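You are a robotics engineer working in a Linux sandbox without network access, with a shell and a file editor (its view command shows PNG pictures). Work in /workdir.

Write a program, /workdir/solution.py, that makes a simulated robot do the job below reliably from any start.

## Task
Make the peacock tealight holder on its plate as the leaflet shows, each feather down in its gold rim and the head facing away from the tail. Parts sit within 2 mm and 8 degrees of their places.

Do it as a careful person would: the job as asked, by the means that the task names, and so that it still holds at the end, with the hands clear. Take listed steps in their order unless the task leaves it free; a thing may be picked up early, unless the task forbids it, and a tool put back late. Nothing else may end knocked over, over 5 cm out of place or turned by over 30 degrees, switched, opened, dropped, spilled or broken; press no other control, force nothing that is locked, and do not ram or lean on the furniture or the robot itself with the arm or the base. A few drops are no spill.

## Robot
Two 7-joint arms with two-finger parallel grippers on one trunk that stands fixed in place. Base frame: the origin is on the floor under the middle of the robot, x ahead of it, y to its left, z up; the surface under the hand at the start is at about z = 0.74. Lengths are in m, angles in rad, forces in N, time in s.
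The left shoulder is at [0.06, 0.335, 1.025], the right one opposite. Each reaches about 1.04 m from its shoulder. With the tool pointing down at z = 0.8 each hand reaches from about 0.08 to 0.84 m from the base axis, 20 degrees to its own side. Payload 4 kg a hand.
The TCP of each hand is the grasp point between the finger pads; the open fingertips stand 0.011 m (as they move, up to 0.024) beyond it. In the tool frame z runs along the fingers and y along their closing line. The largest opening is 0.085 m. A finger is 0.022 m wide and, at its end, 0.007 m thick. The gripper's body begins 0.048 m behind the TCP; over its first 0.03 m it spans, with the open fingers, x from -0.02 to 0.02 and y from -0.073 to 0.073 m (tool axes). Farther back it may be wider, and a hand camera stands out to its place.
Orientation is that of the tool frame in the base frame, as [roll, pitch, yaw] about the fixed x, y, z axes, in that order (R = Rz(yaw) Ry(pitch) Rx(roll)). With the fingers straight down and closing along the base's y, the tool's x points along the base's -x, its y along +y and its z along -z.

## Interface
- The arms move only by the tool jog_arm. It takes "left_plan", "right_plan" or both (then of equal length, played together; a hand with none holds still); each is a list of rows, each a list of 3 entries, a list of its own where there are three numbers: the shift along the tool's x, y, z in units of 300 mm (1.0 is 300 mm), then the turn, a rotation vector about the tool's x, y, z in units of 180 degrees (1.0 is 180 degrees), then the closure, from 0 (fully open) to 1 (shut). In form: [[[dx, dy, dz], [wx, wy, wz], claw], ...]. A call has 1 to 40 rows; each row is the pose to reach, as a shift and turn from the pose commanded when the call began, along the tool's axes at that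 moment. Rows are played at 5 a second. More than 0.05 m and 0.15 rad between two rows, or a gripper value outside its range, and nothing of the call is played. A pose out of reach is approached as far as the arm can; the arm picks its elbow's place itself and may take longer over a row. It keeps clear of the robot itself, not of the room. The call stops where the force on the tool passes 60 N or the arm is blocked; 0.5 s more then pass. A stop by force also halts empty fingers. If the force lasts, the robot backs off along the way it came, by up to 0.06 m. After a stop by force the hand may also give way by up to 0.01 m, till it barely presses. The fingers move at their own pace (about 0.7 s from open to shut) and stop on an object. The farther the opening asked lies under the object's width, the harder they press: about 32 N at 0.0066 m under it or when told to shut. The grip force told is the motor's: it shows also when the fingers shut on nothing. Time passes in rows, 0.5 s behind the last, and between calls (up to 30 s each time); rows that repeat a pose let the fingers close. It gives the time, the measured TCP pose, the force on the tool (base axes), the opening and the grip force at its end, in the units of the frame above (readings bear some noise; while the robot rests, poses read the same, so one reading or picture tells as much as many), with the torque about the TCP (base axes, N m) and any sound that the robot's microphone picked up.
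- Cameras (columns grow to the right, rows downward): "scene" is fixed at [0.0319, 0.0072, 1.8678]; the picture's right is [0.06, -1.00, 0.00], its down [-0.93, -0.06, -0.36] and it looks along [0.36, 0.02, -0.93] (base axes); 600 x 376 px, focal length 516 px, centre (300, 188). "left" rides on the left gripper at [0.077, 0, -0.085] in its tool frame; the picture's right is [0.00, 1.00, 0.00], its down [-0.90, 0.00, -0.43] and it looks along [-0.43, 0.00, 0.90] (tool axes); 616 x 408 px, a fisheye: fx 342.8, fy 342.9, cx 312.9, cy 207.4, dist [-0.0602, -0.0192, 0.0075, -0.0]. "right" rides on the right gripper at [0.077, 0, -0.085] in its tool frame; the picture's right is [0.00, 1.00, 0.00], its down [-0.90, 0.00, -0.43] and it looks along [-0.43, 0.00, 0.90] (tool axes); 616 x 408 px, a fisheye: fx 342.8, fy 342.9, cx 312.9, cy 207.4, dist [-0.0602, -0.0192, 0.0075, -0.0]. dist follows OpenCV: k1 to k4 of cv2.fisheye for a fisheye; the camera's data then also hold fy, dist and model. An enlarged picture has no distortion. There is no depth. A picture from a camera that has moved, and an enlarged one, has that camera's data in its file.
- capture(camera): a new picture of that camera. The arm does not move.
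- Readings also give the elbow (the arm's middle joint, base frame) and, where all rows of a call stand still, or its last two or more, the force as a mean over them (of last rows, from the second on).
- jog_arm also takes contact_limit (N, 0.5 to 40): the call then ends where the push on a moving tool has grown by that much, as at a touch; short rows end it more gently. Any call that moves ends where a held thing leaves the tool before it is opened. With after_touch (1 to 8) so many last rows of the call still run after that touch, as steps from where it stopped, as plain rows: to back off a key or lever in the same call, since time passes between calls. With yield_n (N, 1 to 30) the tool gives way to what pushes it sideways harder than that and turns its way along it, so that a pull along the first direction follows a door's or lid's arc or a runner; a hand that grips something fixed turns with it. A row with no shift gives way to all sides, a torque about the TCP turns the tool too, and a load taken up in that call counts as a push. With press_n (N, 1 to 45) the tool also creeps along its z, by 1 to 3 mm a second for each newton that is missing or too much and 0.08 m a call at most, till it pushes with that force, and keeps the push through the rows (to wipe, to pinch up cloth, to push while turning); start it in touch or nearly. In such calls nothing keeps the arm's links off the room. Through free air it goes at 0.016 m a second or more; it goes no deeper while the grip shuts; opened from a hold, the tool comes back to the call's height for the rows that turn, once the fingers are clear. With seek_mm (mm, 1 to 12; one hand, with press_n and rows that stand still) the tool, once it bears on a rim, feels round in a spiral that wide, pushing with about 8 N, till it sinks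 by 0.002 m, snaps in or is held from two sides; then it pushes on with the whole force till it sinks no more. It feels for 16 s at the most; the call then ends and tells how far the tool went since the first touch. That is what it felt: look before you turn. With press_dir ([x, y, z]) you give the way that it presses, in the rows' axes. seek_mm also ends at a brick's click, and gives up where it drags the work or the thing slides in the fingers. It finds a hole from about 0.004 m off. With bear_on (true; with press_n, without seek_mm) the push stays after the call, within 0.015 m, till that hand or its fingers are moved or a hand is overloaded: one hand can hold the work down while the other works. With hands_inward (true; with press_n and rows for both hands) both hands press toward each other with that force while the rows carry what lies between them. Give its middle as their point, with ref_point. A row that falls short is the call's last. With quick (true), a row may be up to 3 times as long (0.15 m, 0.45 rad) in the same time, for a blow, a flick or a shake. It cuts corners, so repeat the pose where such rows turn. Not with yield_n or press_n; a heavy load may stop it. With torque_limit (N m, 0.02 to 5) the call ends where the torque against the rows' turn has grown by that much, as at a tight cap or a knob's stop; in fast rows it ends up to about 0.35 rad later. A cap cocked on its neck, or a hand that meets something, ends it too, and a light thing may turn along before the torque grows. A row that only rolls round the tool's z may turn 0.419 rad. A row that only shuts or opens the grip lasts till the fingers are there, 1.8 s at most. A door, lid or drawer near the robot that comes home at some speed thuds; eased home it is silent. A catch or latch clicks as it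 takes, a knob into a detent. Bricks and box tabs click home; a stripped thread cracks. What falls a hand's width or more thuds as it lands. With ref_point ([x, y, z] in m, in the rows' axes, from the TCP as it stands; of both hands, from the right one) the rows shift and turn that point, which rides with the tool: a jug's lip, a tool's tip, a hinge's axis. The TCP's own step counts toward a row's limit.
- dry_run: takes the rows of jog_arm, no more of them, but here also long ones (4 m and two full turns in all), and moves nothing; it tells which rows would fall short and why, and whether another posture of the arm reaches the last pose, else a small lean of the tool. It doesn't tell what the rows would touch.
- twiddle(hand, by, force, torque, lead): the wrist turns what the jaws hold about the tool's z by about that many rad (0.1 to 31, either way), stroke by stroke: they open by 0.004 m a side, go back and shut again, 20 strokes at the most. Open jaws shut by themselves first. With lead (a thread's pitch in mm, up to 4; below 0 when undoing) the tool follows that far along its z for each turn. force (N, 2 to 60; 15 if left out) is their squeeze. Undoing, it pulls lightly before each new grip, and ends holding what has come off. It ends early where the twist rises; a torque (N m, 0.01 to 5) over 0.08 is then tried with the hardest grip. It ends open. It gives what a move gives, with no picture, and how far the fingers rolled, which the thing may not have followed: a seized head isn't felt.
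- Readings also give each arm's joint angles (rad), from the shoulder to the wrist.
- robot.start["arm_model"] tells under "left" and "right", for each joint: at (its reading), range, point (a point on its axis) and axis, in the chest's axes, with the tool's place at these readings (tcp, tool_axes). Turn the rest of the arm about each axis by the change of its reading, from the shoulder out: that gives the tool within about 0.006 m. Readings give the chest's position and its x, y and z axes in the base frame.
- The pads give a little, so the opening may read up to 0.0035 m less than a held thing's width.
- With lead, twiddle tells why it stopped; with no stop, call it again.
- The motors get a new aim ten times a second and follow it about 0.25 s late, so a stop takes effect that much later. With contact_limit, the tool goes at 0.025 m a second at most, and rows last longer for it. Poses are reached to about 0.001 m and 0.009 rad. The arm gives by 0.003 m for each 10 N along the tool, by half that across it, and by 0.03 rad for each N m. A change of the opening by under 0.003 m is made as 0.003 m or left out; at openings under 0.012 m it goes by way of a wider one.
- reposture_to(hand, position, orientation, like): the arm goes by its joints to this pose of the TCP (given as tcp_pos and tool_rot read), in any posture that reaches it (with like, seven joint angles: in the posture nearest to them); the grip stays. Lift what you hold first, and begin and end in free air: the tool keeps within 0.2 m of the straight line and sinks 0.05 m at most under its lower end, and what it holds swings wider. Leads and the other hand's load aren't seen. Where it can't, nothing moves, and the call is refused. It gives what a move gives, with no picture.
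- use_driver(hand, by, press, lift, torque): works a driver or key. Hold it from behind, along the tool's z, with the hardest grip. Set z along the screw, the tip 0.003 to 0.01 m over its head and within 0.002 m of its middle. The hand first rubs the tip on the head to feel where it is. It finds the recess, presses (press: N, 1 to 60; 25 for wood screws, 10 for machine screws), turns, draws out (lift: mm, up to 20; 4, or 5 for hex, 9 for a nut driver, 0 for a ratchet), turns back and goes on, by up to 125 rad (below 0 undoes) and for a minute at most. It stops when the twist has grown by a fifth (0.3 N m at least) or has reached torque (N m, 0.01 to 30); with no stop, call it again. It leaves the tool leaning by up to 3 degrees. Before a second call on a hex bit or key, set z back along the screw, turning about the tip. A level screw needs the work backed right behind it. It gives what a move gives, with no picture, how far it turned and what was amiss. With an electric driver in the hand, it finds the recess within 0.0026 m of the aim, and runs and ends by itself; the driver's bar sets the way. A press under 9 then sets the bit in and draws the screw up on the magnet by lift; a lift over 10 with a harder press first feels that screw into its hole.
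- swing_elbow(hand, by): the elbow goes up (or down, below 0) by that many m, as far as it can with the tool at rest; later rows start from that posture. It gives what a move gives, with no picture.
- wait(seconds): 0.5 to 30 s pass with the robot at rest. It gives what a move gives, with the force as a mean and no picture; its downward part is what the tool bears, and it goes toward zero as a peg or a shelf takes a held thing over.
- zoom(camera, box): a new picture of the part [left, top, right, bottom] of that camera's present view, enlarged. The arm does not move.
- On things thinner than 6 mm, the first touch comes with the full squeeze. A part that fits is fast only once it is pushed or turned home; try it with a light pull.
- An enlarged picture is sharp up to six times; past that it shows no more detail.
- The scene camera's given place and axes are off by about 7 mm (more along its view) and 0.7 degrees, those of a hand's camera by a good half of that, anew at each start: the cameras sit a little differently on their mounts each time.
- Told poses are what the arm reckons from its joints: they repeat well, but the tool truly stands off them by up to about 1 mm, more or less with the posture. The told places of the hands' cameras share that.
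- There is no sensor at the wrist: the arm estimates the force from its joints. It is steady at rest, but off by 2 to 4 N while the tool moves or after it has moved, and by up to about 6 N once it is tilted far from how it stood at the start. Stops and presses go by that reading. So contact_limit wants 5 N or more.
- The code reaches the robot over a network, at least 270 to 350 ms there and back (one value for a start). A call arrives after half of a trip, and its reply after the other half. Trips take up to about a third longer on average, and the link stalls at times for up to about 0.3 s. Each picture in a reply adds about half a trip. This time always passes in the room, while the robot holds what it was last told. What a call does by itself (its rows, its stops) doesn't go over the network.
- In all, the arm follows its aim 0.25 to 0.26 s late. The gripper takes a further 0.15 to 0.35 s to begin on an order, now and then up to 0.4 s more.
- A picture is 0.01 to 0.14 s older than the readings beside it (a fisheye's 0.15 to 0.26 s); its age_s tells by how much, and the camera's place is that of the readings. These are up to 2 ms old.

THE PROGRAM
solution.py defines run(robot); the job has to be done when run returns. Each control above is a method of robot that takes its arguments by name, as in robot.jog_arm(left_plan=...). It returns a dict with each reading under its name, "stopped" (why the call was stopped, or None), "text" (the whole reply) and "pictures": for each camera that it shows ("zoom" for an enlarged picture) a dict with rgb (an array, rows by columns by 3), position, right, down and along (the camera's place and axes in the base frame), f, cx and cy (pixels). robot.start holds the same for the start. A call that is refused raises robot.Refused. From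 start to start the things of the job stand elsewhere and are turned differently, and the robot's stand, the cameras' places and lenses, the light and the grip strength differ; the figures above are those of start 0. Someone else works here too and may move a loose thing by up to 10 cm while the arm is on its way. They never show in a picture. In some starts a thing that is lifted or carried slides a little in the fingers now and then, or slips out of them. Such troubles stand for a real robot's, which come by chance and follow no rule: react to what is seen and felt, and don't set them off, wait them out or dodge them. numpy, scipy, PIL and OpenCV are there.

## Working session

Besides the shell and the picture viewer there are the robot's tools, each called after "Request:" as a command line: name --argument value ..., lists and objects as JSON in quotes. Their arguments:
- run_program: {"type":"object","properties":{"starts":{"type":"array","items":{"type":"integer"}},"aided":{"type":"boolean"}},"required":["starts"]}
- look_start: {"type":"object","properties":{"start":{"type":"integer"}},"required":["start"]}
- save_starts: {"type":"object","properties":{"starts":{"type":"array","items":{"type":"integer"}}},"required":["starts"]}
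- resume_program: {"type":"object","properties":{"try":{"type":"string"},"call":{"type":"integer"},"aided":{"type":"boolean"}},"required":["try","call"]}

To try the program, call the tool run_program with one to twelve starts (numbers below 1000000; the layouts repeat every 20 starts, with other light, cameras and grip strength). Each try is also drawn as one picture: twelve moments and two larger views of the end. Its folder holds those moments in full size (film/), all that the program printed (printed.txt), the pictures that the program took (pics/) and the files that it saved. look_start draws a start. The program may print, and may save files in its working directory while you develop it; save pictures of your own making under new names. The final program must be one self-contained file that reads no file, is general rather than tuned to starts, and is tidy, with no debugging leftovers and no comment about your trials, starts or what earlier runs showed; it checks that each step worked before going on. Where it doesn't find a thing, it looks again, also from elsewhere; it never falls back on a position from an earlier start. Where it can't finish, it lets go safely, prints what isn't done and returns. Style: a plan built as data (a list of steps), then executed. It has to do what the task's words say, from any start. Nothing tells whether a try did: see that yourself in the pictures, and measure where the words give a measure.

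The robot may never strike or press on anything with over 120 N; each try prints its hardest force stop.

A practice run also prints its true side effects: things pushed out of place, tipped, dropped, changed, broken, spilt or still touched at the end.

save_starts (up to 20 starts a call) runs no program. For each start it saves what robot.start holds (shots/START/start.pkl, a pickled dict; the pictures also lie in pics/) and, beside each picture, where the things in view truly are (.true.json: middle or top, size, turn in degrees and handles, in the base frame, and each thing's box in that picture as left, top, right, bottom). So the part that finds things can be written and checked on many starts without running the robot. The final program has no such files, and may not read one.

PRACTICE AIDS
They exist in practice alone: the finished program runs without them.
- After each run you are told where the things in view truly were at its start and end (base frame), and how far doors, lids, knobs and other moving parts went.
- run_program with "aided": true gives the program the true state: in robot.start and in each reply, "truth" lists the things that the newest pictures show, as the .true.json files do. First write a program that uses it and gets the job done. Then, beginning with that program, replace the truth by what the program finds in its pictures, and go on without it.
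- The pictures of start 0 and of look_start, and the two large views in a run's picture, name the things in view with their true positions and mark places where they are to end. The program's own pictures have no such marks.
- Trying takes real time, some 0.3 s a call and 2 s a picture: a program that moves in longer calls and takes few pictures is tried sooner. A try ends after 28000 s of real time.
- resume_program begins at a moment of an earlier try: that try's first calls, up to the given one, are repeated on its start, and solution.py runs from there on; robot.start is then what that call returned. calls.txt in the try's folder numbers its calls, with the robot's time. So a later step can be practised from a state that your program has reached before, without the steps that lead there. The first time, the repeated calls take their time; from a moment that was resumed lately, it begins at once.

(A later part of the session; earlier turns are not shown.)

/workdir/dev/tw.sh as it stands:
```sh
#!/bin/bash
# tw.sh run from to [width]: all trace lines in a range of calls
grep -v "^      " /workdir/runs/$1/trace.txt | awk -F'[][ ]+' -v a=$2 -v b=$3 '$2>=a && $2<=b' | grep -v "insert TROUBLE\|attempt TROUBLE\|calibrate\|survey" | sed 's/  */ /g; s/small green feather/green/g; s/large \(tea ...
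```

Request:
run_program --starts '[196,182,189,180,187,194]' --aided true

```text
start 196: the program ran to its end; ended at 1336 s after 707 calls; force stops 0; side effects: none; picture: runs/040_start196/film.png
truly, at the start (base frame, m): peacock plate middle [0.579, -0.177, 0.772], turned 94.0 degrees; purple silk bangle middle [0.396, -0.375, 0.756], turned 129.0 degrees; gold silk bangle middle [0.456, -0.494, 0.756], turned 49.0 degrees; purple silk bangle middle [0.577, -0.567, 0.745], turned 29.0 degrees; candle cup middle [0.545, -0.37, 0.761], turned -90.0 degrees; tealight middle [0.656, -0.407, 0.759], turned 25.0 degrees; peacock head middle [0.593, -0.471, 0.791], turned 107.0 degrees; large teal feather middle [0.644, 0.004, 0.757], turned -17.0 degrees; large blue feather middle [0.787, 0.058, 0.746], turned 56.0 degrees; large teal feather middle [0.592, 0.227, 0.746], turned 9.0 degrees; large blue feather middle [0.417, -0.089, 0.757], turned 7.0 degrees; large teal feather middle [0.639, 0.199, 0.746], turned 155.0 degrees; large blue feather middle [0.536, 0.127, 0.757], turned -153.0 degrees; large teal feather middle [0.462, 0.059, 0.757], turned -92.0 degrees; small green feather middle [0.415, -0.048, 0.757], turned -169.0 degrees; small green feather middle [0.419, -0.17, 0.757], turned 126.0 degrees
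truly, at the end (base frame, m): peacock plate middle [0.579, -0.177, 0.772], turned 94.0 degrees; purple silk bangle middle [0.596, -0.176, 0.768], turned 179.0 degrees; gold silk bangle middle [0.595, -0.177, 0.778], turned 81.0 degrees; purple silk bangle middle [0.596, -0.176, 0.788], turned 30.0 degrees; candle cup middle [0.596, -0.175, 0.794], turned -90.0 degrees; tealight middle [0.596, -0.176, 0.806], turned 24.0 degrees; peacock head middle [0.662, -0.172, 0.803], turned 96.0 degrees; large teal feather middle [0.59, -0.078, 0.769], turned 94.0 degrees; large blue feather middle [0.553, -0.264, 0.769], turned -116.0 degrees; large teal feather middle [0.515, -0.231, 0.769], turned -145.0 degrees; large blue feather middle [0.541, -0.095, 0.769], turned 122.0 degrees; large teal feather middle [0.603, -0.274, 0.769], turned -87.0 degrees; large blue feather middle [0.498, -0.182, 0.769], turned -176.0 degrees; large teal feather middle [0.508, -0.133, 0.769], turned 154.0 degrees; small green feather middle [0.577, -0.116, 0.769], turned 108.0 degrees; small green feather middle [0.545, -0.141, 0.769], turned 145.0 degrees
large blue feather in outer rim 2: the side with the gem could not be told
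The peacock tealight holder is finished.
calls 707 sim 1336 cpu 85 real 857

start 182: the program ran to its end; ended at 1227 s after 669 calls; force stops 0; side effects: none; picture: runs/040_start182/film.png
truly, at the start (base frame, m): peacock plate middle [0.513, -0.025, 0.772], turned -90.0 degrees; purple silk bangle middle [0.354, -0.208, 0.756], turned 90.0 degrees; gold silk bangle middle [0.354, -0.325, 0.756], turned 33.0 degrees; purple silk bangle middle [0.495, -0.315, 0.756], turned -90.0 degrees; candle cup middle [0.507, -0.235, 0.761], turned 178.0 degrees; tealight middle [0.57, -0.241, 0.759], turned -122.0 degrees; peacock head middle [0.554, -0.388, 0.78], turned 57.0 degrees; large teal feather middle [0.594, 0.154, 0.757], turned -17.0 degrees; large blue feather middle [0.616, 0.224, 0.757], turned -74.0 degrees; large teal feather middle [0.507, 0.275, 0.757], turned -103.0 degrees; large blue feather middle [0.673, 0.278, 0.746], turned 62.0 degrees; large teal feather middle [0.426, 0.273, 0.757], turned -118.0 degrees; large blue feather middle [0.401, 0.369, 0.746], turned -141.0 degrees; large teal feather middle [0.453, 0.203, 0.757], turned 91.0 degrees; small green feather middle [0.336, 0.017, 0.746], turned -102.0 degrees; small green feather middle [0.354, -0.044, 0.757], turned -116.0 degrees
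truly, at the end (base frame, m): peacock plate middle [0.513, -0.025, 0.772], turned -90.0 degrees; purple silk bangle middle [0.494, -0.024, 0.768], turned 90.0 degrees; gold silk bangle middle [0.495, -0.024, 0.778], turned 32.0 degrees; purple silk bangle middle [0.495, -0.025, 0.788], turned -89.0 degrees; candle cup middle [0.495, -0.025, 0.794], turned 178.0 degrees; tealight middle [0.496, -0.025, 0.806], turned -122.0 degrees; peacock head middle [0.429, -0.025, 0.803], turned -90.0 degrees; large teal feather middle [0.58, -0.074, 0.769], turned -30.0 degrees; large blue feather middle [0.544, -0.11, 0.769], turned -60.0 degrees; large teal feather middle [0.58, 0.024, 0.769], turned 28.0 degrees; large blue feather middle [0.593, -0.025, 0.769], turned 0.0 degrees; large teal feather middle [0.495, 0.073, 0.769], turned 90.0 degrees; large blue feather middle [0.544, 0.06, 0.769], turned 60.0 degrees; large teal feather middle [0.495, -0.123, 0.769], turned -90.0 degrees; small green feather middle [0.51, 0.035, 0.769], turned 77.0 degrees; small green feather middle [0.51, -0.085, 0.769], turned -76.0 degrees
small green feather in inner rim 5: the small green feather is no longer where it was
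The peacock tealight holder is finished.
calls 669 sim 1227 cpu 80 real 824

start 189: the program ran to its end; ended at 1742 s after 872 calls; force stops 0; side effects: none; picture: runs/040_start189/film.png
truly, at the start (base frame, m): peacock plate middle [0.463, 0.025, 0.772], turned -90.0 degrees; purple silk bangle middle [0.291, -0.002, 0.754], turned 173.0 degrees; gold silk bangle middle [0.292, -0.322, 0.751], turned -54.0 degrees; purple silk bangle middle [0.418, -0.266, 0.756], turned -107.0 degrees; candle cup middle [0.478, -0.174, 0.761], turned -84.0 degrees; tealight middle [0.617, -0.227, 0.748], turned 117.0 degrees; peacock head middle [0.54, -0.303, 0.791], turned 26.0 degrees; large teal feather middle [0.65, 0.28, 0.746], turned 78.0 degrees; large blue feather middle [0.579, 0.266, 0.757], turned 139.0 degrees; large teal feather middle [0.533, 0.404, 0.746], turned -133.0 degrees; large blue feather middle [0.331, 0.246, 0.757], turned 140.0 degrees; large teal feather middle [0.374, 0.326, 0.757], turned -71.0 degrees; large blue feather middle [0.49, 0.337, 0.757], turned -30.0 degrees; large teal feather middle [0.478, 0.271, 0.757], turned -35.0 degrees; small green feather middle [0.588, 0.328, 0.757], turned -97.0 degrees; small green feather middle [0.381, 0.268, 0.757], turned -155.0 degrees
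truly, at the end (base frame, m): peacock plate middle [0.462, 0.025, 0.772], turned -90.0 degrees; purple silk bangle middle [0.444, 0.026, 0.768], turned 175.0 degrees; gold silk bangle middle [0.444, 0.025, 0.778], turned -55.0 degrees; purple silk bangle middle [0.445, 0.025, 0.788], turned -106.0 degrees; candle cup middle [0.445, 0.025, 0.794], turned -84.0 degrees; tealight middle [0.444, 0.025, 0.806], turned 117.0 degrees; peacock head middle [0.379, 0.025, 0.803], turned -88.0 degrees; large teal feather middle [0.529, -0.024, 0.769], turned -30.0 degrees; large blue feather middle [0.543, 0.025, 0.769], turned -1.0 degrees; large teal feather middle [0.445, 0.123, 0.769], turned 92.0 degrees; large blue feather middle [0.493, -0.06, 0.769], turned -61.0 degrees; large teal feather middle [0.53, 0.074, 0.769], turned 29.0 degrees; large blue feather middle [0.494, 0.11, 0.769], turned 61.0 degrees; large teal feather middle [0.444, -0.073, 0.769], turned -89.0 degrees; small green feather middle [0.494, -0.013, 0.769], turned -38.0 degrees; small green feather middle [0.46, -0.035, 0.769], turned -77.0 degrees
small green feather in inner rim 2: the small green feather has moved in the fingers
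large teal feather in outer rim 5: the large teal feather has moved in the fingers
The peacock tealight holder is finished.
calls 872 sim 1742 cpu 94 real 1088

start 180: the program ran to its end; ended at 1384 s after 706 calls; force stops 0; side effects: none; picture: runs/040_start180/film.png
truly, at the start (base frame, m): peacock plate middle [0.413, 0.025, 0.772], turned -90.0 degrees; purple silk bangle middle [0.254, -0.163, 0.756], turned 89.0 degrees; gold silk bangle middle [0.373, -0.188, 0.756], turned -2.0 degrees; purple silk bangle middle [0.497, -0.361, 0.745], turned -144.0 degrees; candle cup middle [0.235, -0.047, 0.757], turned -101.0 degrees; tealight middle [0.533, -0.16, 0.759], turned -172.0 degrees; peacock head middle [0.405, -0.365, 0.78], turned 1.0 degrees; large teal feather middle [0.459, 0.186, 0.757], turned -48.0 degrees; large blue feather middle [0.538, 0.264, 0.757], turned 10.0 degrees; large teal feather middle [0.28, 0.414, 0.746], turned -98.0 degrees; large blue feather middle [0.232, 0.014, 0.749], turned 94.0 degrees; large teal feather middle [0.336, 0.409, 0.746], turned 32.0 degrees; large blue feather middle [0.305, 0.329, 0.757], turned 123.0 degrees; large teal feather middle [0.347, 0.224, 0.757], turned 65.0 degrees; small green feather middle [0.255, 0.125, 0.757], turned -32.0 degrees; small green feather middle [0.223, 0.344, 0.746], turned -113.0 degrees
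truly, at the end (base frame, m): peacock plate middle [0.412, 0.025, 0.772], turned -90.0 degrees; purple silk bangle middle [0.395, 0.024, 0.768], turned 92.0 degrees; gold silk bangle middle [0.394, 0.026, 0.778], turned -2.0 degrees; purple silk bangle middle [0.395, 0.025, 0.788], turned -142.0 degrees; candle cup middle [0.395, 0.025, 0.794], turned -102.0 degrees; tealight middle [0.395, 0.025, 0.806], turned -173.0 degrees; peacock head middle [0.329, 0.025, 0.803], turned -90.0 degrees; large teal feather middle [0.394, -0.073, 0.769], turned -89.0 degrees; large blue feather middle [0.444, -0.06, 0.769], turned -59.0 degrees; large teal feather middle [0.395, 0.123, 0.769], turned 89.0 degrees; large blue feather middle [0.493, 0.025, 0.769], turned 0.0 degrees; large teal feather middle [0.48, 0.074, 0.769], turned 32.0 degrees; large blue feather middle [0.444, 0.11, 0.769], turned 60.0 degrees; large teal feather middle [0.48, -0.024, 0.769], turned -30.0 degrees; small green feather middle [0.41, -0.035, 0.769], turned -76.0 degrees; small green feather middle [0.41, 0.086, 0.769], turned 77.0 degrees
The peacock tealight holder is finished.
calls 706 sim 1384 cpu 80 real 904

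start 187: the program ran to its end; ended at 1307 s after 701 calls; force stops 0; side effects: none; picture: runs/040_start187/film.png
truly, at the start (base frame, m): peacock plate middle [0.513, -0.025, 0.772], turned -90.0 degrees; purple silk bangle middle [0.357, -0.02, 0.756], turned 89.0 degrees; gold silk bangle middle [0.379, -0.374, 0.756], turned 48.0 degrees; purple silk bangle middle [0.53, -0.294, 0.756], turned 5.0 degrees; candle cup middle [0.359, -0.234, 0.761], turned 101.0 degrees; tealight middle [0.627, -0.223, 0.759], turned -38.0 degrees; peacock head middle [0.574, -0.388, 0.78], turned 14.0 degrees; large teal feather middle [0.577, 0.141, 0.757], turned -161.0 degrees; large blue feather middle [0.638, 0.157, 0.757], turned -99.0 degrees; large teal feather middle [0.512, 0.317, 0.757], turned -65.0 degrees; large blue feather middle [0.338, 0.061, 0.752], turned -34.0 degrees; large teal feather middle [0.578, 0.319, 0.757], turned 155.0 degrees; large blue feather middle [0.441, 0.252, 0.757], turned -153.0 degrees; large teal feather middle [0.332, 0.115, 0.757], turned -179.0 degrees; small green feather middle [0.403, 0.143, 0.757], turned -10.0 degrees; small green feather middle [0.491, 0.213, 0.757], turned 20.0 degrees
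truly, at the end (base frame, m): peacock plate middle [0.513, -0.025, 0.772], turned -90.0 degrees; purple silk bangle middle [0.496, -0.024, 0.768], turned 90.0 degrees; gold silk bangle middle [0.496, -0.025, 0.778], turned 49.0 degrees; purple silk bangle middle [0.495, -0.025, 0.788], turned 7.0 degrees; candle cup middle [0.495, -0.025, 0.794], turned 101.0 degrees; tealight middle [0.495, -0.025, 0.806], turned -38.0 degrees; peacock head middle [0.429, -0.025, 0.803], turned -89.0 degrees; large teal feather middle [0.58, -0.074, 0.769], turned -30.0 degrees; large blue feather middle [0.544, -0.11, 0.769], turned -60.0 degrees; large teal feather middle [0.58, 0.024, 0.769], turned 30.0 degrees; large blue feather middle [0.593, -0.025, 0.769], turned 0.0 degrees; large teal feather middle [0.495, 0.073, 0.769], turned 90.0 degrees; large blue feather middle [0.544, 0.06, 0.769], turned 60.0 degrees; large teal feather middle [0.495, -0.123, 0.769], turned -90.0 degrees; small green feather middle [0.544, -0.063, 0.769], turned -38.0 degrees; small green feather middle [0.557, -0.025, 0.769], turned 0.0 degrees
small green feather in inner rim 4: the small green feather is no longer where it was
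large blue feather in outer rim 2: no grasp was found for the large blue feather
The peacock tealight holder is finished.
calls 701 sim 1307 cpu 84 real 871

start 194: the program ran to its end; ended at 1292 s after 682 calls; force stops 0; side effects: none; picture: runs/040_start194/film.png
truly, at the start (base frame, m): peacock plate middle [0.513, -0.125, 0.772], turned -90.0 degrees; purple silk bangle middle [0.336, -0.184, 0.753], turned 39.0 degrees; gold silk bangle middle [0.375, -0.402, 0.756], turned -125.0 degrees; purple silk bangle middle [0.597, -0.494, 0.751], turned -131.0 degrees; candle cup middle [0.519, -0.347, 0.761], turned -87.0 degrees; tealight middle [0.649, -0.379, 0.756], turned -34.0 degrees; peacock head middle [0.555, -0.423, 0.791], turned 5.0 degrees; large teal feather middle [0.594, 0.054, 0.757], turned -17.0 degrees; large blue feather middle [0.594, 0.115, 0.757], turned 12.0 degrees; large teal feather middle [0.508, 0.167, 0.757], turned 128.0 degrees; large blue feather middle [0.358, 0.194, 0.757], turned 84.0 degrees; large teal feather middle [0.428, 0.276, 0.746], turned -169.0 degrees; large blue feather middle [0.45, 0.148, 0.757], turned 105.0 degrees; large teal feather middle [0.356, -0.069, 0.757], turned -123.0 degrees; small green feather middle [0.659, 0.202, 0.746], turned -116.0 degrees; small green feather middle [0.483, 0.085, 0.757], turned 121.0 degrees
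truly, at the end (base frame, m): peacock plate middle [0.512, -0.125, 0.772], turned -90.0 degrees; purple silk bangle middle [0.495, -0.124, 0.768], turned 21.0 degrees; gold silk bangle middle [0.494, -0.126, 0.778], turned -125.0 degrees; purple silk bangle middle [0.495, -0.125, 0.788], turned -128.0 degrees; candle cup middle [0.495, -0.125, 0.794], turned -87.0 degrees; tealight middle [0.495, -0.124, 0.806], turned -31.0 degrees; peacock head middle [0.429, -0.125, 0.803], turned -90.0 degrees; large teal feather middle [0.495, -0.223, 0.769], turned -90.0 degrees; large blue feather middle [0.544, -0.21, 0.769], turned -59.0 degrees; large teal feather middle [0.579, -0.076, 0.769], turned 31.0 degrees; large blue feather middle [0.543, -0.04, 0.769], turned 61.0 degrees; large teal feather middle [0.495, -0.026, 0.769], turned 90.0 degrees; large blue feather middle [0.593, -0.125, 0.769], turned 2.0 degrees; large teal feather middle [0.58, -0.174, 0.769], turned -30.0 degrees; small green feather middle [0.51, -0.064, 0.769], turned 76.0 degrees; small green feather middle [0.544, -0.163, 0.769], turned -38.0 degrees
purple bangle number 3 on the post: the purple bangle slipped out of the fingers
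purple bangle number 3 on the post: the purple bangle has moved in the fingers
purple bangle number 3 on the post: the fingers did not close on the purple bangle
The peacock tealight holder is finished.
calls 682 sim 1292 cpu 81 real 846
```

```bash
cd /workdir; ls runs/040_start196 runs | head -30; ls runs | tail -8; du -sh runs; df -h /workdir | tail -1; cd dev; grep -n "drag\|blue in outer rim 6\|TROUBLE" ../runs/040_start196/trace.txt | cut -c1-170; grep -n "drag\|TROUBLE" ../runs/040_start187/trace.txt | cut -c1-170
```

```text
runs:
002_start1
003_start0
004_start0
005_start0
006_start0
007_start21
007_start36
007_start42
007_start63
008_start0
009_start100
009_start111
009_start116
010_start1
011_start1
011_start5
012_start0
012_start1
012_start11
012_start5
013_start0
013_start1
013_start11
013_start5
014_start0
015_start1
015_start2
015_start4
016_start1
039_start176
039_start185
040_start180
040_start182
040_start187
040_start189
040_start194
040_start196
13G	runs
/dev/vda        252G   15G   67G  18% /
188:[ 409    812] examine TROUBLE the side with the gem could not be told
189:[ 409    812] attempt TROUBLE the side with the gem could not be told
219:[ 473    936] drag large blue feather [ 768.4   72.3  740.6   -0.     0.  -123.9] s0.83 n1 
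77:[ 140    326] drag small green feather [319.1 171.7 745.9  74.5 -24.3 -87.7] s0.74 n1 
81:[ 151    349] pick TROUBLE the small green feather is no longer where it was
82:[ 151    349] attempt TROUBLE the small green feather is no longer where it was
188:[ 403    808] drag TROUBLE no grasp was found for the large blue feather
189:[ 403    808] attempt TROUBLE no grasp was found for the large blue feather
```

View /workdir/runs/040_start196/film.png

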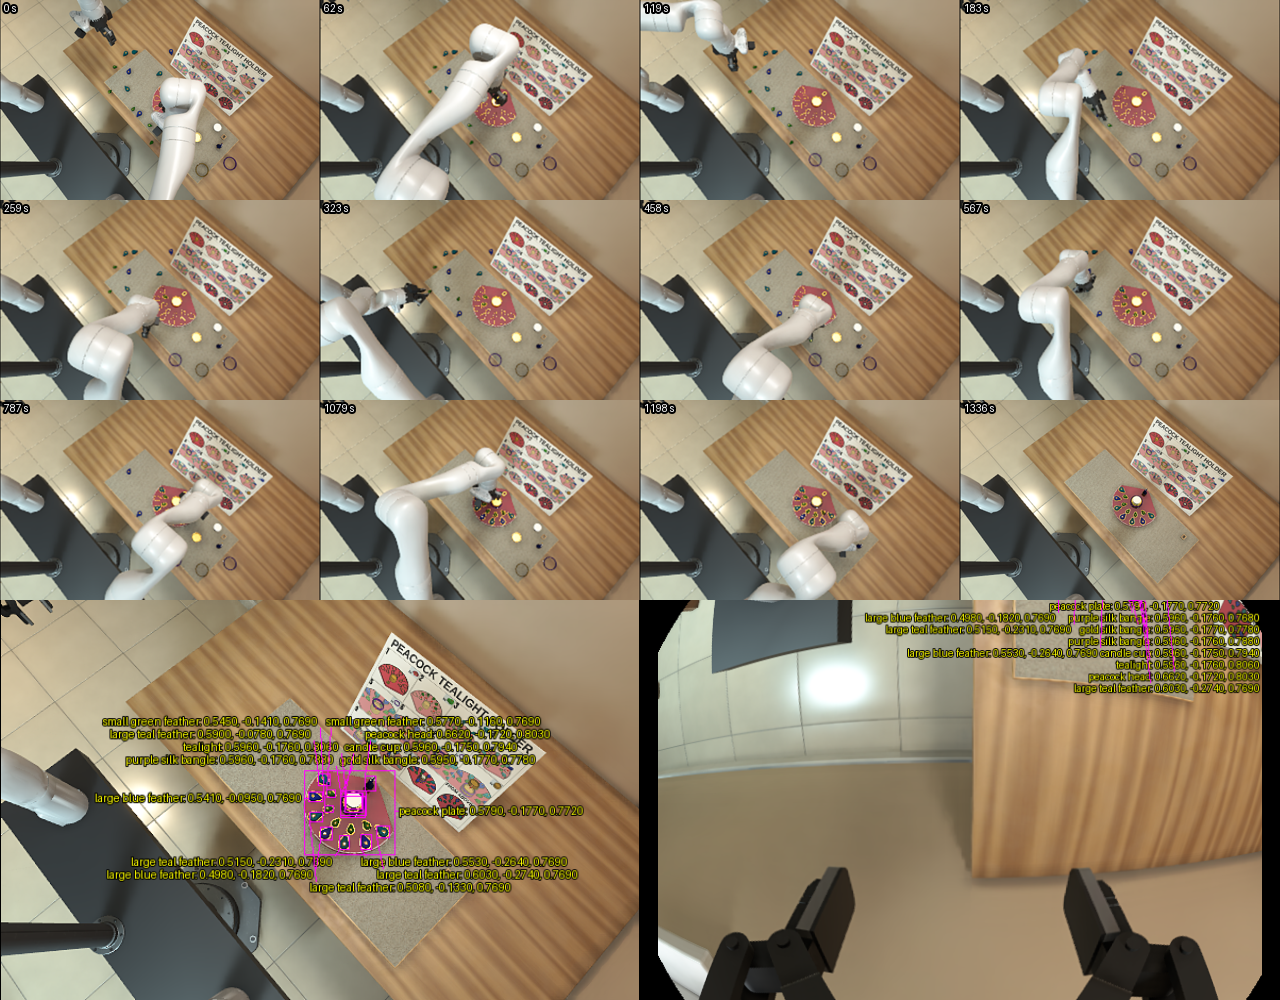

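```bash
cd /workdir/dev; ./tw.sh 040_start187 120 175 190; echo; ./tw.sh 040_start187 392 440 190; echo; ./tw.sh 040_start196 398 425 190
```

```text
[ 120 284] ml s1.00 d[-0.1 -0. ] yaw-0.2 mid [-4.5 -0.1 22.8] TRUE small green [-5.8 -1.1 22.6] yaw-1 tilt1 
[ 120 284] tp True s0.98/218 d[-0. -0. -0. -0. 0. -0.] 
[ 120 284] line_up True off [ 0. -0.5 5.9 0.1 0. 0.2] aim-tcp [-0.2 -0.6 0.2] 
[ 121 286] insert True off [ 0.6 -0.3 0.1 0.1 -0.1 0.2] force [-1.4 1.4 -0.4] 
[ 128 295] tp True s1.00/714 d[-0. 0.3 -0.4 0. -0. -0.1] 
[ 128 295] inspect green in inner rim 3: True [ 0.2 -0. 0.2 1.1 -0.6 -0.3] 1.00 0.88 0.94 0.94 0.93 0.93 TRUE small green [ 5.1 -1.4 6. ] yaw-180 tilt0 
[ 128 295] attempt ==== green in inner rim 3 True (3.0s)
[ 135 312] ex right green [344.1 171.7 745.9 74.5 -24.3 -87.7] s0.74 n1 mid [338.5 168.8 748.9] TRUE large teal f [332. 115. 757.] yaw-179 tilt90 
[ 135 312] topple False green [344.1 171.7 745.9 74.5 -24.3 -87.7] s0.74 n1 
[ 135 312] choose_grasp none 
[ 138 321] STOPPED jog_arm stopped in row 17 (right hand): the force on the tool changed by as much as was asked; the commanded pose now lies on the row's line, as far along as the tool got
[ 140 326] drag green [319.1 171.7 745.9 74.5 -24.3 -87.7] s0.74 n1 
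[ 140 326] attempt ==== green in inner rim 4 False 
[ 148 340] ex left green [546.1 375. 740. 0. -0. -16.2] s1.00 n1 mid [549.7 374. 745.7] TRUE large teal f [578. 319. 757.] yaw155 tilt0 
[ 148 340] choose_grasp left seat w16 gap3.5 lean0 cost-1.8 [ 0. 0. 28.7 180. 0. 0. ] tool [ 546.1 375. 768.7 -180. -0. -16.2] 
[ 151 349] pick TROUBLE the green is no longer where it was
[ 158 357] ex left None 
[ 163 363] ex left green [643.2 388.7 740. 0. -0. -17.4] s1.00 n1 mid [646.8 387.6 745.1] TRUE large teal f [578. 319. 757.] yaw155 tilt0 
[ 163 363] choose_grasp left seat w16 gap3.5 lean0 cost-1.8 [ 0. 0. 28.7 180. 0. 0. ] tool [ 643.2 388.7 768.7 -180. -0. -17.4] 
[ 170 376] ml s0.84 d[0. 0.1] yaw-0.0 mid [ 3.6 0.1 23. ] TRUE large teal f [-42.5 85.8 12.2] yaw172 tilt0 
[ 171 378] pick opening 14.7 F 19.6 load [ 0.1 0.1 28.9 -180. 0. 0. ] 
[ 174 384] ml s1.00 d[-0. 0.] yaw0.0 mid [ 3.6 0.1 23. ] TRUE small green [ 17. -36.2 50.4] yaw142 tilt0 
[ 174 384] tp True s0.99/293 d[-2. 1.9 -0. -0. 0. 0.2] 

[ 393 796] tp True s1.00/288 d[ 0.2 0. -0.2 0. -0. -0. ] 
[ 393 796] inspect teal in outer rim 7: True [-0.3 -0.3 -0. 0.4 0.3 0.5] 1.00 0.94 0.94 0.94 0.97 0.97 TRUE large teal f [6.7 0.8 6. ] yaw180 tilt0 
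[ 393 796] attempt ==== teal in outer rim 7 True 
[ 398 801] ex left blue [636.6 151.6 751. 0. -0. 81.2] s1.00 n1 mid [637.5 157.2 756.9] TRUE large blue f [638. 157. 757.] yaw-99 tilt0 
[ 403 808] ex left blue [636.5 151.7 751. 0. 0. 81.4] s1.00 n1 mid [637.3 157.4 756.4] TRUE large blue f [638. 157. 757.] yaw-99 tilt0 
[ 403 808] choose_grasp none 
[ 403 808] drag TROUBLE no grasp was found for the blue
[ 408 815] ex left blue [636.7 151.8 751. 0. 0. 81.4] s0.99 n1 mid [637.5 157.4 757.1] TRUE large blue f [638. 157. 757.] yaw-99 tilt0 
[ 408 815] choose_grasp left seat w24 gap3.5 lean0 cost-1.8 [ 0. 0. 28.4 180. 0. 180. ] tool [636.7 151.8 779.4 180. -0. -98.6] 
[ 416 828] ml s1.00 d[-0.5 0.1] yaw-0.4 mid [-6.6 0.1 22.7] TRUE large blue f [-5.9 -0.3 22.3] yaw-0 tilt0 
[ 417 830] pick opening 22.3 F 17.3 load [ -0.9 -0.1 28.6 180. 0. -179.6] 
[ 420 836] ml s1.00 d[-0. 0.] yaw0.2 mid [-6.6 0.1 22.7] TRUE large blue f [-6.3 -0.2 21.9] yaw-0 tilt0 
[ 420 836] tp True s0.98/41 d[ 0.2 0.1 -0. 0. 0. 0. ] 
[ 422 838] ml s1.00 d[ 0.1 -0. ] yaw0.3 mid [-6.5 0.1 22.7] TRUE large blue f [-5.9 0.1 22.6] yaw-0 tilt1 
[ 422 838] tp True s0.00/24 d[0. 0. 0. 0. 0. 0.] 
[ 422 838] line_up True off [-0.3 -0.3 6.1 0.1 0.3 0.3] aim-tcp [0.2 0.5 0.5] 
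[ 423 840] insert True off [-0.4 -0.4 1. 0.1 0.3 0.3] force [-1. 3.3 3.1] 
[ 430 850] tp True s1.00/317 d[ 0.1 0.2 -0.4 0. -0. 0. ] 
[ 430 850] inspect blue in outer rim 2: True [-0.4 -0.2 -0.3 0.2 -0.7 0. ] 1.00 0.96 0.96 0.95 0.96 0.96 TRUE large blue f [ 4.7 -0. 6. ] yaw-180 tilt0 
[ 430 850] attempt ==== blue in outer rim 2 True 
[ 435 858] ex left blue [344.7 59. 748.8 -16. 25.6 145.5] s0.90 n1 mid [337.5 61.9 751.4] TRUE large blue f [338. 61. 752.] yaw-35 tilt30 
[ 435 858] choose_grasp left seat w24 gap3.5 lean0 cost1.0 [ 0. 0. 29.4 180. 0. 0. ] tool [330. 59.2 774.3 164. 25.6 145.5] 

[ 402 799] ex right peacock head [ 588.9 -471.1 751.6 -0. -0. 17.4] s0.69 n1 mid [ 591.8 -470.2 791.9] TRUE peacock head [ 593. -471. 791.] yaw107 tilt0 
[ 409 812] examine TROUBLE the side with the gem could not be told
[ 414 816] ex right blue [ 422.8 -86.6 751.6 0. 0. -172.8] s1.00 n1 mid [417.1 -87.3 757. ] TRUE large blue f [417. -89. 757.] yaw7 tilt0 
[ 414 816] choose_grasp right seat w24 gap3.5 lean0 cost-1.8 [ 0. 0. 28.4 180. 0. 180. ] tool [422.8 -86.6 780. 180. -0. 7.2] 
[ 421 831] ml s1.00 d[-0.6 -0.3] yaw-0.2 mid [-6.3 -0.3 22.8] TRUE large blue f [-6. 1.1 23.2] yaw-1 tilt2 
[ 422 833] pick opening 22.1 F 30.8 load [ -0.6 0.3 28.7 -180. 0. -179.8] 
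[ 425 841] ml s0.98 d[-0.1 0. ] yaw0.2 mid [-6.3 -0.3 22.8] TRUE large blue f [-7.8 -0. 22.9] yaw-1 tilt1 
[ 425 841] tp True s1.00/49 d[ 0.1 -0.5 -0. 0. 0. -0.1] 
```

```bash
cd /workdir/dev; grep -n "TROUBLE" ../runs/040_start194/trace.txt | cut -c1-140; python w10.py 040_start194 2>&1 | cut -c1-200 | tail -40; ls ../runs/040_start196
```

```text
258:[ 515   1007] pick TROUBLE the purple bangle slipped out of the fingers
259:[ 515   1007] attempt TROUBLE the purple bangle slipped out of the fingers
265:[ 535   1036] line_up TROUBLE the purple bangle has moved in the fingers
266:[ 535   1036] insert TROUBLE the purple bangle has moved in the fingers
267:[ 535   1036] attempt TROUBLE the purple bangle has moved in the fingers
271:[ 555   1071] pick TROUBLE the fingers did not close on the purple bangle
272:[ 555   1071] attempt TROUBLE the fingers did not close on the purple bangle
== 040_start194
calls.txt
film
film.png
log.pkl
pics
printed.txt
solution.py
trace.txt
```

```bash
cd /workdir; cat src/20_shapes.py
```

```text
# ---------------------------------------------------------------- shapes

def around(points, flat):
    """Evenly spaced points, with their tangents, along those points that make the hull of a flat image of them."""
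    corners = points[cv2.convexHull(flat.astype(np.float32), returnPoints=False)[:, 0]]
    sides = np.roll(corners, -1, 0) - corners
    ends = np.cumsum(np.linalg.norm(sides, axis=1))
    stops = np.arange(0.4 * MM, ends[-1], 0.8 * MM)
    side = np.searchsorted(ends, stops)
    return corners[side] + sides[side] - unit(sides[side]) * (ends[side] - stops)[:, None], unit(sides[side])


class Solid:
    """A union of convex pieces, seen by its silhouette."""

    def __init__(self, *pieces):
        self.pieces = pieces
        self.points = np.vstack(pieces)

    def outline(self, view, T):
        """Points of the silhouette with a tangent and an outward direction, in the solid's frame."""
        cover = view.cover([moved(T, piece) for piece in self.pieces])
        found = []
        for piece in self.pieces:
            points, tangents = around(piece, view.project(moved(T, piece)))
            found.append(np.stack([points, tangents, points - piece.mean(0)]))
        points, tangents, outward = np.concatenate(found, 1)
        pixels, normals = view.across(T, points, tangents, outward)
        free = ~sample(cover, pixels + 2.0 * normals)
        return points[free], tangents[free], outward[free]


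class Edges:
    """Sharp edges; with walls, only those whose wall faces away from the camera are used."""

    def __init__(self, points, tangents, outward, walls):
        self.points, self.tangents, self.outward, self.walls = points, tangents, outward, walls

    def outline(self, view, T):
        away = ((self.points - moved(inv(T), view.eye)) * self.outward).sum(1) > 2 * MM
        used = away | (not self.walls)
        return self.points[used], self.tangents[used], self.outward[used]


@dataclass
class Sunk:
    """A shape of which only what stands above a level can be seen."""
    shape: Solid
    level: float

    def outline(self, view, T):
        outline = self.shape.outline(view, T)
        return [values[moved(T, outline[0])[:, 2] > self.level] for values in outline]


@dataclass
class Squeezed:
    """A soft shape, pressed by a matrix that works in its own frame."""
    shape: Solid
    matrix: np.ndarray

    def outline(self, view, T):
        points, tangents, outward = self.shape.outline(view, T @ self.matrix)
        return moved(self.matrix, points), tangents, outward


def teardrop(radius, tip_radius, length, z, n=32):
    return np.vstack([circle(radius, z, 0, n), circle(tip_radius, z, length, n)])


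def feather_shape(radius, length):
    """Origin under the gem, x toward the tip, z through the gem."""
    layers = ((0.7, 0.0), (0.0, 0.9), (0.0, 10.3), (1.35, 11.8))
    return Solid(np.vstack([teardrop(radius - cut, 2.5 - cut, length, z) for cut, z in layers]) * MM)


def feather_face(radius, length):
    """The edges of a feather's top and of its gem."""
    loops = (teardrop(radius, 2.5, length, 10.3) * MM, circle(0.355 * radius, 11.9) * MM)
    points, tangents = np.concatenate([around(loop, loop[:, :2]) for loop in loops], 1)
    return Edges(points, tangents, np.cross(tangents, UP), walls=False)


def bangle_shape():
    section = ((30.0, 0), (31.1, 2.5), (31.1, 7.5), (30.0, 10), (27.3, 10), (26.6, 8.7), (26.6, 1.3), (27.3, 0))
    cuts = np.stack([circle(r, z, n=40) for r, z in section], 1) * MM
    return Solid(*[np.vstack([cuts[i - 1], cuts[i]]) for i in range(len(cuts))])


def cylinder(radius, height, n=48):
    return np.vstack([circle(radius, 0, n=n), circle(radius, height, n=n)]) * MM


def head_shape():
    """The blue body; origin under the tenon, x toward the beak."""
    sections = ((0.0, 12.6, 9.0, 0), (0.7, 23.8, 11.0, 1), (-0.1, 32.3, 9.3, -11), (-3.1, 44.5, 6.2, -8),
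                (-4.1, 55.3, 5.7, 7), (-1.1, 64.4, 5.7, 40), (5.1, 67.4, 4.7, 84), (8.9, 65.3, 3.7, 128))
    cuts = [moved(shift(x, 0, z) @ turn("y", lean * DEG), circle(r, n=20)) * MM for x, z, r, lean in sections]
    return Solid(*[np.vstack(pair) for pair in zip(cuts, cuts[1:])])


def annulus(outer, inner, z):
    outward = circle(1.0, n=120)
    return Edges(np.vstack([outward * radius + UP * z for radius in (outer, inner)]) * MM,
                 np.cross(UP, np.vstack([outward, outward])), np.vstack([outward, -outward]), walls=False)


def drum(radius, height):
    """The whole top edge of a cylinder, and the side of its foot that faces the camera."""
    ring = circle(1.0, n=100)
    outward = np.vstack([ring, -ring, -ring])
    return Edges(np.vstack([circle(radius, z, n=100) for z in (height, height, 0.3)]) * MM, np.cross(UP, outward), outward, walls=True)


@dataclass(frozen=True)
class Hold:
    """A way to pinch a part: the closing line, the width across it, and the line along which the pads bear."""
    axis: np.ndarray
    width: float
    line: np.ndarray
    cost: float = 0.0
    fussy: float = 0.0      # the cost of each degree by which the tool comes at it from off that line


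def hold(angle, width, low, high, cost=0.0, x=0.0, y=0.0):
    """A hold from the side through the point x, y; the closing line is turned by angle from the part's y."""
    heights = np.arange(low, high + 0.1)
    return Hold(turn("z", angle * DEG)[:3, 1], width * MM, lattice((x,), (y,), heights) * MM, cost)


@dataclass(frozen=True, eq=False)
class Kind:
    """One sort of part."""
    name: str
    form: str               # "feather", "round" or "head"
    colour: str
    shape: Solid            # what a camera sees in that colour
    body: np.ndarray        # points whose hull is the whole part
    holds: tuple = ()
    detail: tuple = None    # edges and their colour, where these show better than the silhouette
    gaps: tuple = (3.5 * MM, 2 * MM)    # left between each open pad and the part, with much and with little room
    is_ring: bool = False
    face: Edges = None      # edges that show it exactly from above, wherever it lies

    @cached_property
    def middle(self):
        return (self.body.min(0) + self.body.max(0)) / 2

    @cached_property
    def radius(self):
        return float(np.linalg.norm(self.body - self.middle, axis=1).max())

    @property
    def outline(self):
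        return self.detail or (self.shape, self.colour)

    @property
    def pieces(self):
        """Convex pieces that cover the whole part."""
        return self.shape.pieces if self.is_ring else [self.body]


def feather(name, colour, radius, length):
    shape = feather_shape(radius, length)
    holds = [hold(angle, 2 * radius, 1, 10, abs(angle) / 15) for angle in (0, -10, 10, -19, 19)]
    holds.append(hold(90, radius + length + 2.5, 1, 10, 5.0, x=(length + 2.5 - radius) / 2))
    for way in (np.array([-0.45, side * 0.89, 0]) for side in (1, -1)):
        line = (way * np.arange(-radius, radius)[:, None] + UP * 6) * MM
        holds.append(Hold(UP, 12.5 * MM, line, 2.0, fussy=0.5))
    return Kind(name, "feather", colour, shape, shape.points, tuple(holds), face=feather_face(radius, length))


def bangle(name, colour):
    holds = tuple(hold(angle, 62.4, 1, 9) for angle in range(0, 180, 15))
    return Kind(name, "round", colour, bangle_shape(), cylinder(31, 10), holds, gaps=(4 * MM, 2.5 * MM), is_ring=True)


def round_part(name, colour, shape, radius, height, detail=None):
    holds = tuple(hold(angle, 2 * radius, 1, height - 1) for angle in range(0, 180, 15))
    return Kind(name, "round", colour, shape, cylinder(radius, height), holds, detail)


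GREEN = feather("small green feather", "green", 8.0, 12.9)
TEAL = feather("large teal feather", "teal", 12.0, 20.9)
BLUE = feather("large blue feather", "blue", 12.0, 20.9)
PURPLE_BANGLE = bangle("purple bangle", "purple")
GOLD_BANGLE = bangle("gold bangle", "gold")
BANGLE_WALL = tuple(hold(angle, 7, 1, 9, x=-27.6 * np.sin(angle * DEG), y=27.6 * np.cos(angle * DEG)) for angle in range(0, 360, 15))
CUP = round_part("candle cup", "gold", Solid(np.vstack([circle(r, z, n=48) for r, z in ((21.4, 0), (22.2, 1.2), (22.3, 20.5))]) * MM),
                 22.4, 20.5, (annulus(22.3, 20.4, 20.5), "shine"))
TEALIGHT = round_part("tealight", "white", Solid(circle(18.8, 15.6, n=48) * MM), 19, 16, (drum(19, 16), "any"))
TENON = lattice((-6.5, 6.5), (-4.5, 4.5), (0, 12.6)) * MM
CREST = np.array([(-6, 0, 79), (0.6, 0, 81), (7, 0, 79), (16.5, 0, 62)]) * MM
HEAD = Kind("peacock head", "head", "blue", head_shape(), np.vstack([head_shape().points, TENON, CREST]),
            tuple(hold(angle, 22, 19, 29, abs(angle) / 45, x=0.6) for angle in range(-75, 91, 15)), gaps=(9 * MM, 3.5 * MM))
STAND = Kind("wooden stand", "round", "wood", None, cylinder(15, 12))
PARTS = (GREEN, TEAL, BLUE, PURPLE_BANGLE, GOLD_BANGLE, CUP, TEALIGHT, HEAD)

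# The plate's frame: origin on its top under the post's axis, x toward the tail.
PLATE_THICKNESS, MAT_THICKNESS = 12 * MM, 11 * MM
RIM_TOP, POST_TOP, SOCKET_TOP = 3 * MM, 30 * MM, 11.1 * MM
POST_FLOOR, CUP_FLOOR, CUP_HEIGHT = 20.7 * MM, 14.3 * MM, 20.5 * MM
POST = cylinder(26, 30)
INNER_RIMS = [turn("z", a * DEG) @ shift(66 * MM) @ turn("z", np.pi) for a in (-76, -38, 0, 38, 76)]
OUTER_RIMS = [turn("z", a * DEG) @ shift(104 * MM) @ turn("z", np.pi) for a in range(-90, 91, 30)]
RIMS = [(T, 9.5 * MM, 12.9 * MM) for T in INNER_RIMS] + [(T, 13.5 * MM, 20.9 * MM) for T in OUTER_RIMS]
RIM_WALL = 1.45 * MM
SOCKET = shift(-62 * MM) @ turn("z", np.pi)
SOCKET_HOLE, SOCKET_WALL = np.array([7.5, 5.5]) * MM, 3.7 * MM


def plate_outline():
    arc = np.linspace(-98, 98, 40) * DEG
    return np.vstack([125 * np.c_[np.cos(arc), np.sin(arc), 0 * arc], circle(20, 0, -70)]) * MM


def plate_fittings():
    """The gold rims, the post and the socket as convex bodies."""
    rims = [moved(T, np.vstack([teardrop(r + RIM_WALL, 4 * MM + RIM_WALL, length, z) for z in (0, RIM_TOP)]))
            for T, r, length in RIMS]
    x, y = SOCKET_HOLE + SOCKET_WALL
    return rims + [POST, moved(SOCKET, lattice((-x, x), (-y, y), (0, SOCKET_TOP)))]


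def plate_edges():
    """The top edges of the gold rims, the post and the socket."""
    points, outward = [], []
    for T, radius, length in RIMS:
        taper = np.arcsin((radius - 4 * MM) / length)
        normals = circle(1.0, n=int(radius / MM * 3))
        tip = (normals[:, :1] > np.sin(taper))
        wall = np.where(tip, normals * 4 * MM + (length, 0, 0), normals * radius)
        for side, share in product((1, -1), np.linspace(0.1, 0.9, int(length / MM / 2.2))):
            normal = np.array([np.sin(taper), side * np.cos(taper), 0])
            normals = np.vstack([normals, normal])
            wall = np.vstack([wall, normal * (radius + (4 * MM - radius) * share) + (length * share, 0, 0)])
        points += [moved(T, wall + normals * out + UP * RIM_TOP) for out in (0, RIM_WALL)]
        outward += [sign * normals @ T[:3, :3].T for sign in (-1, 1)]
    points.append(circle(25 * MM, POST_TOP, n=72))
    outward.append(circle(1.0, n=72))
    for (wall, sign), axis, side in product(((0, -1), (SOCKET_WALL, 1)), (0, 1), (1, -1)):
        along = np.eye(3)[1 - axis] * (SOCKET_HOLE[1 - axis] + wall) * np.linspace(-0.8, 0.8, 12)[:, None]
        normal = np.eye(3)[axis] * side
        points.append(moved(SOCKET, along + normal * (SOCKET_HOLE[axis] + wall) + UP * SOCKET_TOP))
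        outward.append(np.tile(sign * SOCKET[:3, :3] @ normal, (12, 1)))
    outward = np.vstack(outward)
    return Edges(np.vstack(points), np.cross(UP, outward), outward, walls=True)


PLATE_OUTLINE, PLATE_FITTINGS, PLATE_EDGES = plate_outline(), plate_fittings(), plate_edges()

# The gripper, in the tool frame.
FULL_OPENING, PAD_HALF_WIDTH, PAD_THICKNESS = 0.0853, 11 * MM, 7.5 * MM


def fingertip(opening):
    """How far the fingertips stand beyond the TCP; they swing on links as they close."""
    link, spread = 0.05715, 0.037
    return 0.0107 + np.sqrt(link ** 2 - (spread - (FULL_OPENING - opening) / 2) ** 2) - np.sqrt(link ** 2 - spread ** 2)


def gripper_bodies(opening):
    """Convex bodies that cover the fingers, their links and the palm."""
    tip, bodies = fingertip(opening), [lattice((-0.022, 0.022), (-0.05, 0.05), (-0.046, -0.085))]
    pad = ((11, 0, 0), (11, 7.5, 0), (8, 14, 11), (8, 16, 38), (11, 0, 38))
    link = ((12, -2, 36), (15, 33, 38), (15, 35, 55), (20, -12, 50))
    for side in (1, -1):
        pad_points, link_points = (np.array([(s * x * MM, side * (opening / 2 + y * MM), tip - back * MM)
                                             for x, y, back in corners for s in (1, -1)]) for corners in (pad, link))
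        root = lattice((-0.02, 0.02), (side * 0.005, side * 0.073), (-0.08,))
        bodies += [pad_points, np.vstack([link_points, root])]
    return bodies


def pad_edges(opening):
    """The inner edges and the ends of the pads that the hand camera sees against the room."""
    tip, x = fingertip(opening), PAD_HALF_WIDTH
    share = np.linspace(0, 1, 16)[:, None]
    lines = []
    for side in (1, -1):
        y = side * (opening / 2 - 0.2 * MM)
        lines += [((-x, y, tip - 5 * MM), (-x, y, tip - 30 * MM), (0, -side, 0)),
                  ((-7 * MM, y, tip), (7 * MM, y, tip), (0, 0, 1)),
                  ((x - 1.2 * MM, y + side * 1.5 * MM, tip - 0.6 * MM), (x - 1.2 * MM, y + side * 5.5 * MM, tip - 0.6 * MM), (0, 0, 1))]
    a, b, out = (np.array(column, float)[:, None] for column in zip(*lines))
    return Edges(*[v.reshape(-1, 3) for v in (a + (b - a) * share, unit(b - a) + 0 * share, out + 0 * share)], walls=False)


def finger_points(width, gap):
    """Points on the fingers' ends, from where they stand gap off a part to where they have closed on it."""
    tip, points = fingertip(width), []
    for back, half, thickness in ((0, 9, 7.5), (2.5, 11, 7.5), (7, 11, 8), (11, 10, 14), (18, 11, 14), (26, 11, 15)):
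        xs = np.linspace(-half, half, 6 if back < 1 else 2) * MM
        ys = width / 2 + np.linspace(0.7 * MM, gap + thickness * MM, 4)
        points.append(lattice(xs, np.r_[ys, -ys], (tip - back * MM,)))
    return np.vstack(points)


def hand_points(opening):
    """Points on the rest of the gripper, its camera, the box across from that, and the wrist, with a margin."""
    tip, links = fingertip(opening), opening / 2 + np.array([0, 12, 24, 34]) * MM
    points = [lattice((-0.015, 0, 0.015), np.r_[links, -links], (tip - 0.038, tip - 0.052)),
              lattice((-0.02, 0, 0.02), np.linspace(-0.07, 0.07, 11), (-0.062, -0.078)),
              lattice((-0.02, 0, 0.02), np.linspace(-0.036, 0.036, 7), (-0.046,)),
              lattice(np.linspace(0.05, 0.098, 5), (-0.022, -0.007, 0.007, 0.022), (-0.074, -0.09, -0.11)),
              lattice((-0.03, -0.042, -0.054), (-0.017, -0.006, 0.006, 0.017), (-0.081, -0.094, -0.107, -0.12)),
              lattice((0.055, 0.08), np.linspace(-0.048, 0.048, 7), (-0.135, -0.16))]
    rings = ((0.04, 0.095), (0.04, 0.115), (0.05, 0.14), (0.05, 0.18), (0.05, 0.22), (0.055, 0.26), (0.065, 0.31), (0.065, 0.35))
    return np.vstack(points + [circle(radius, -back, n=20) for radius, back in rings])
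```

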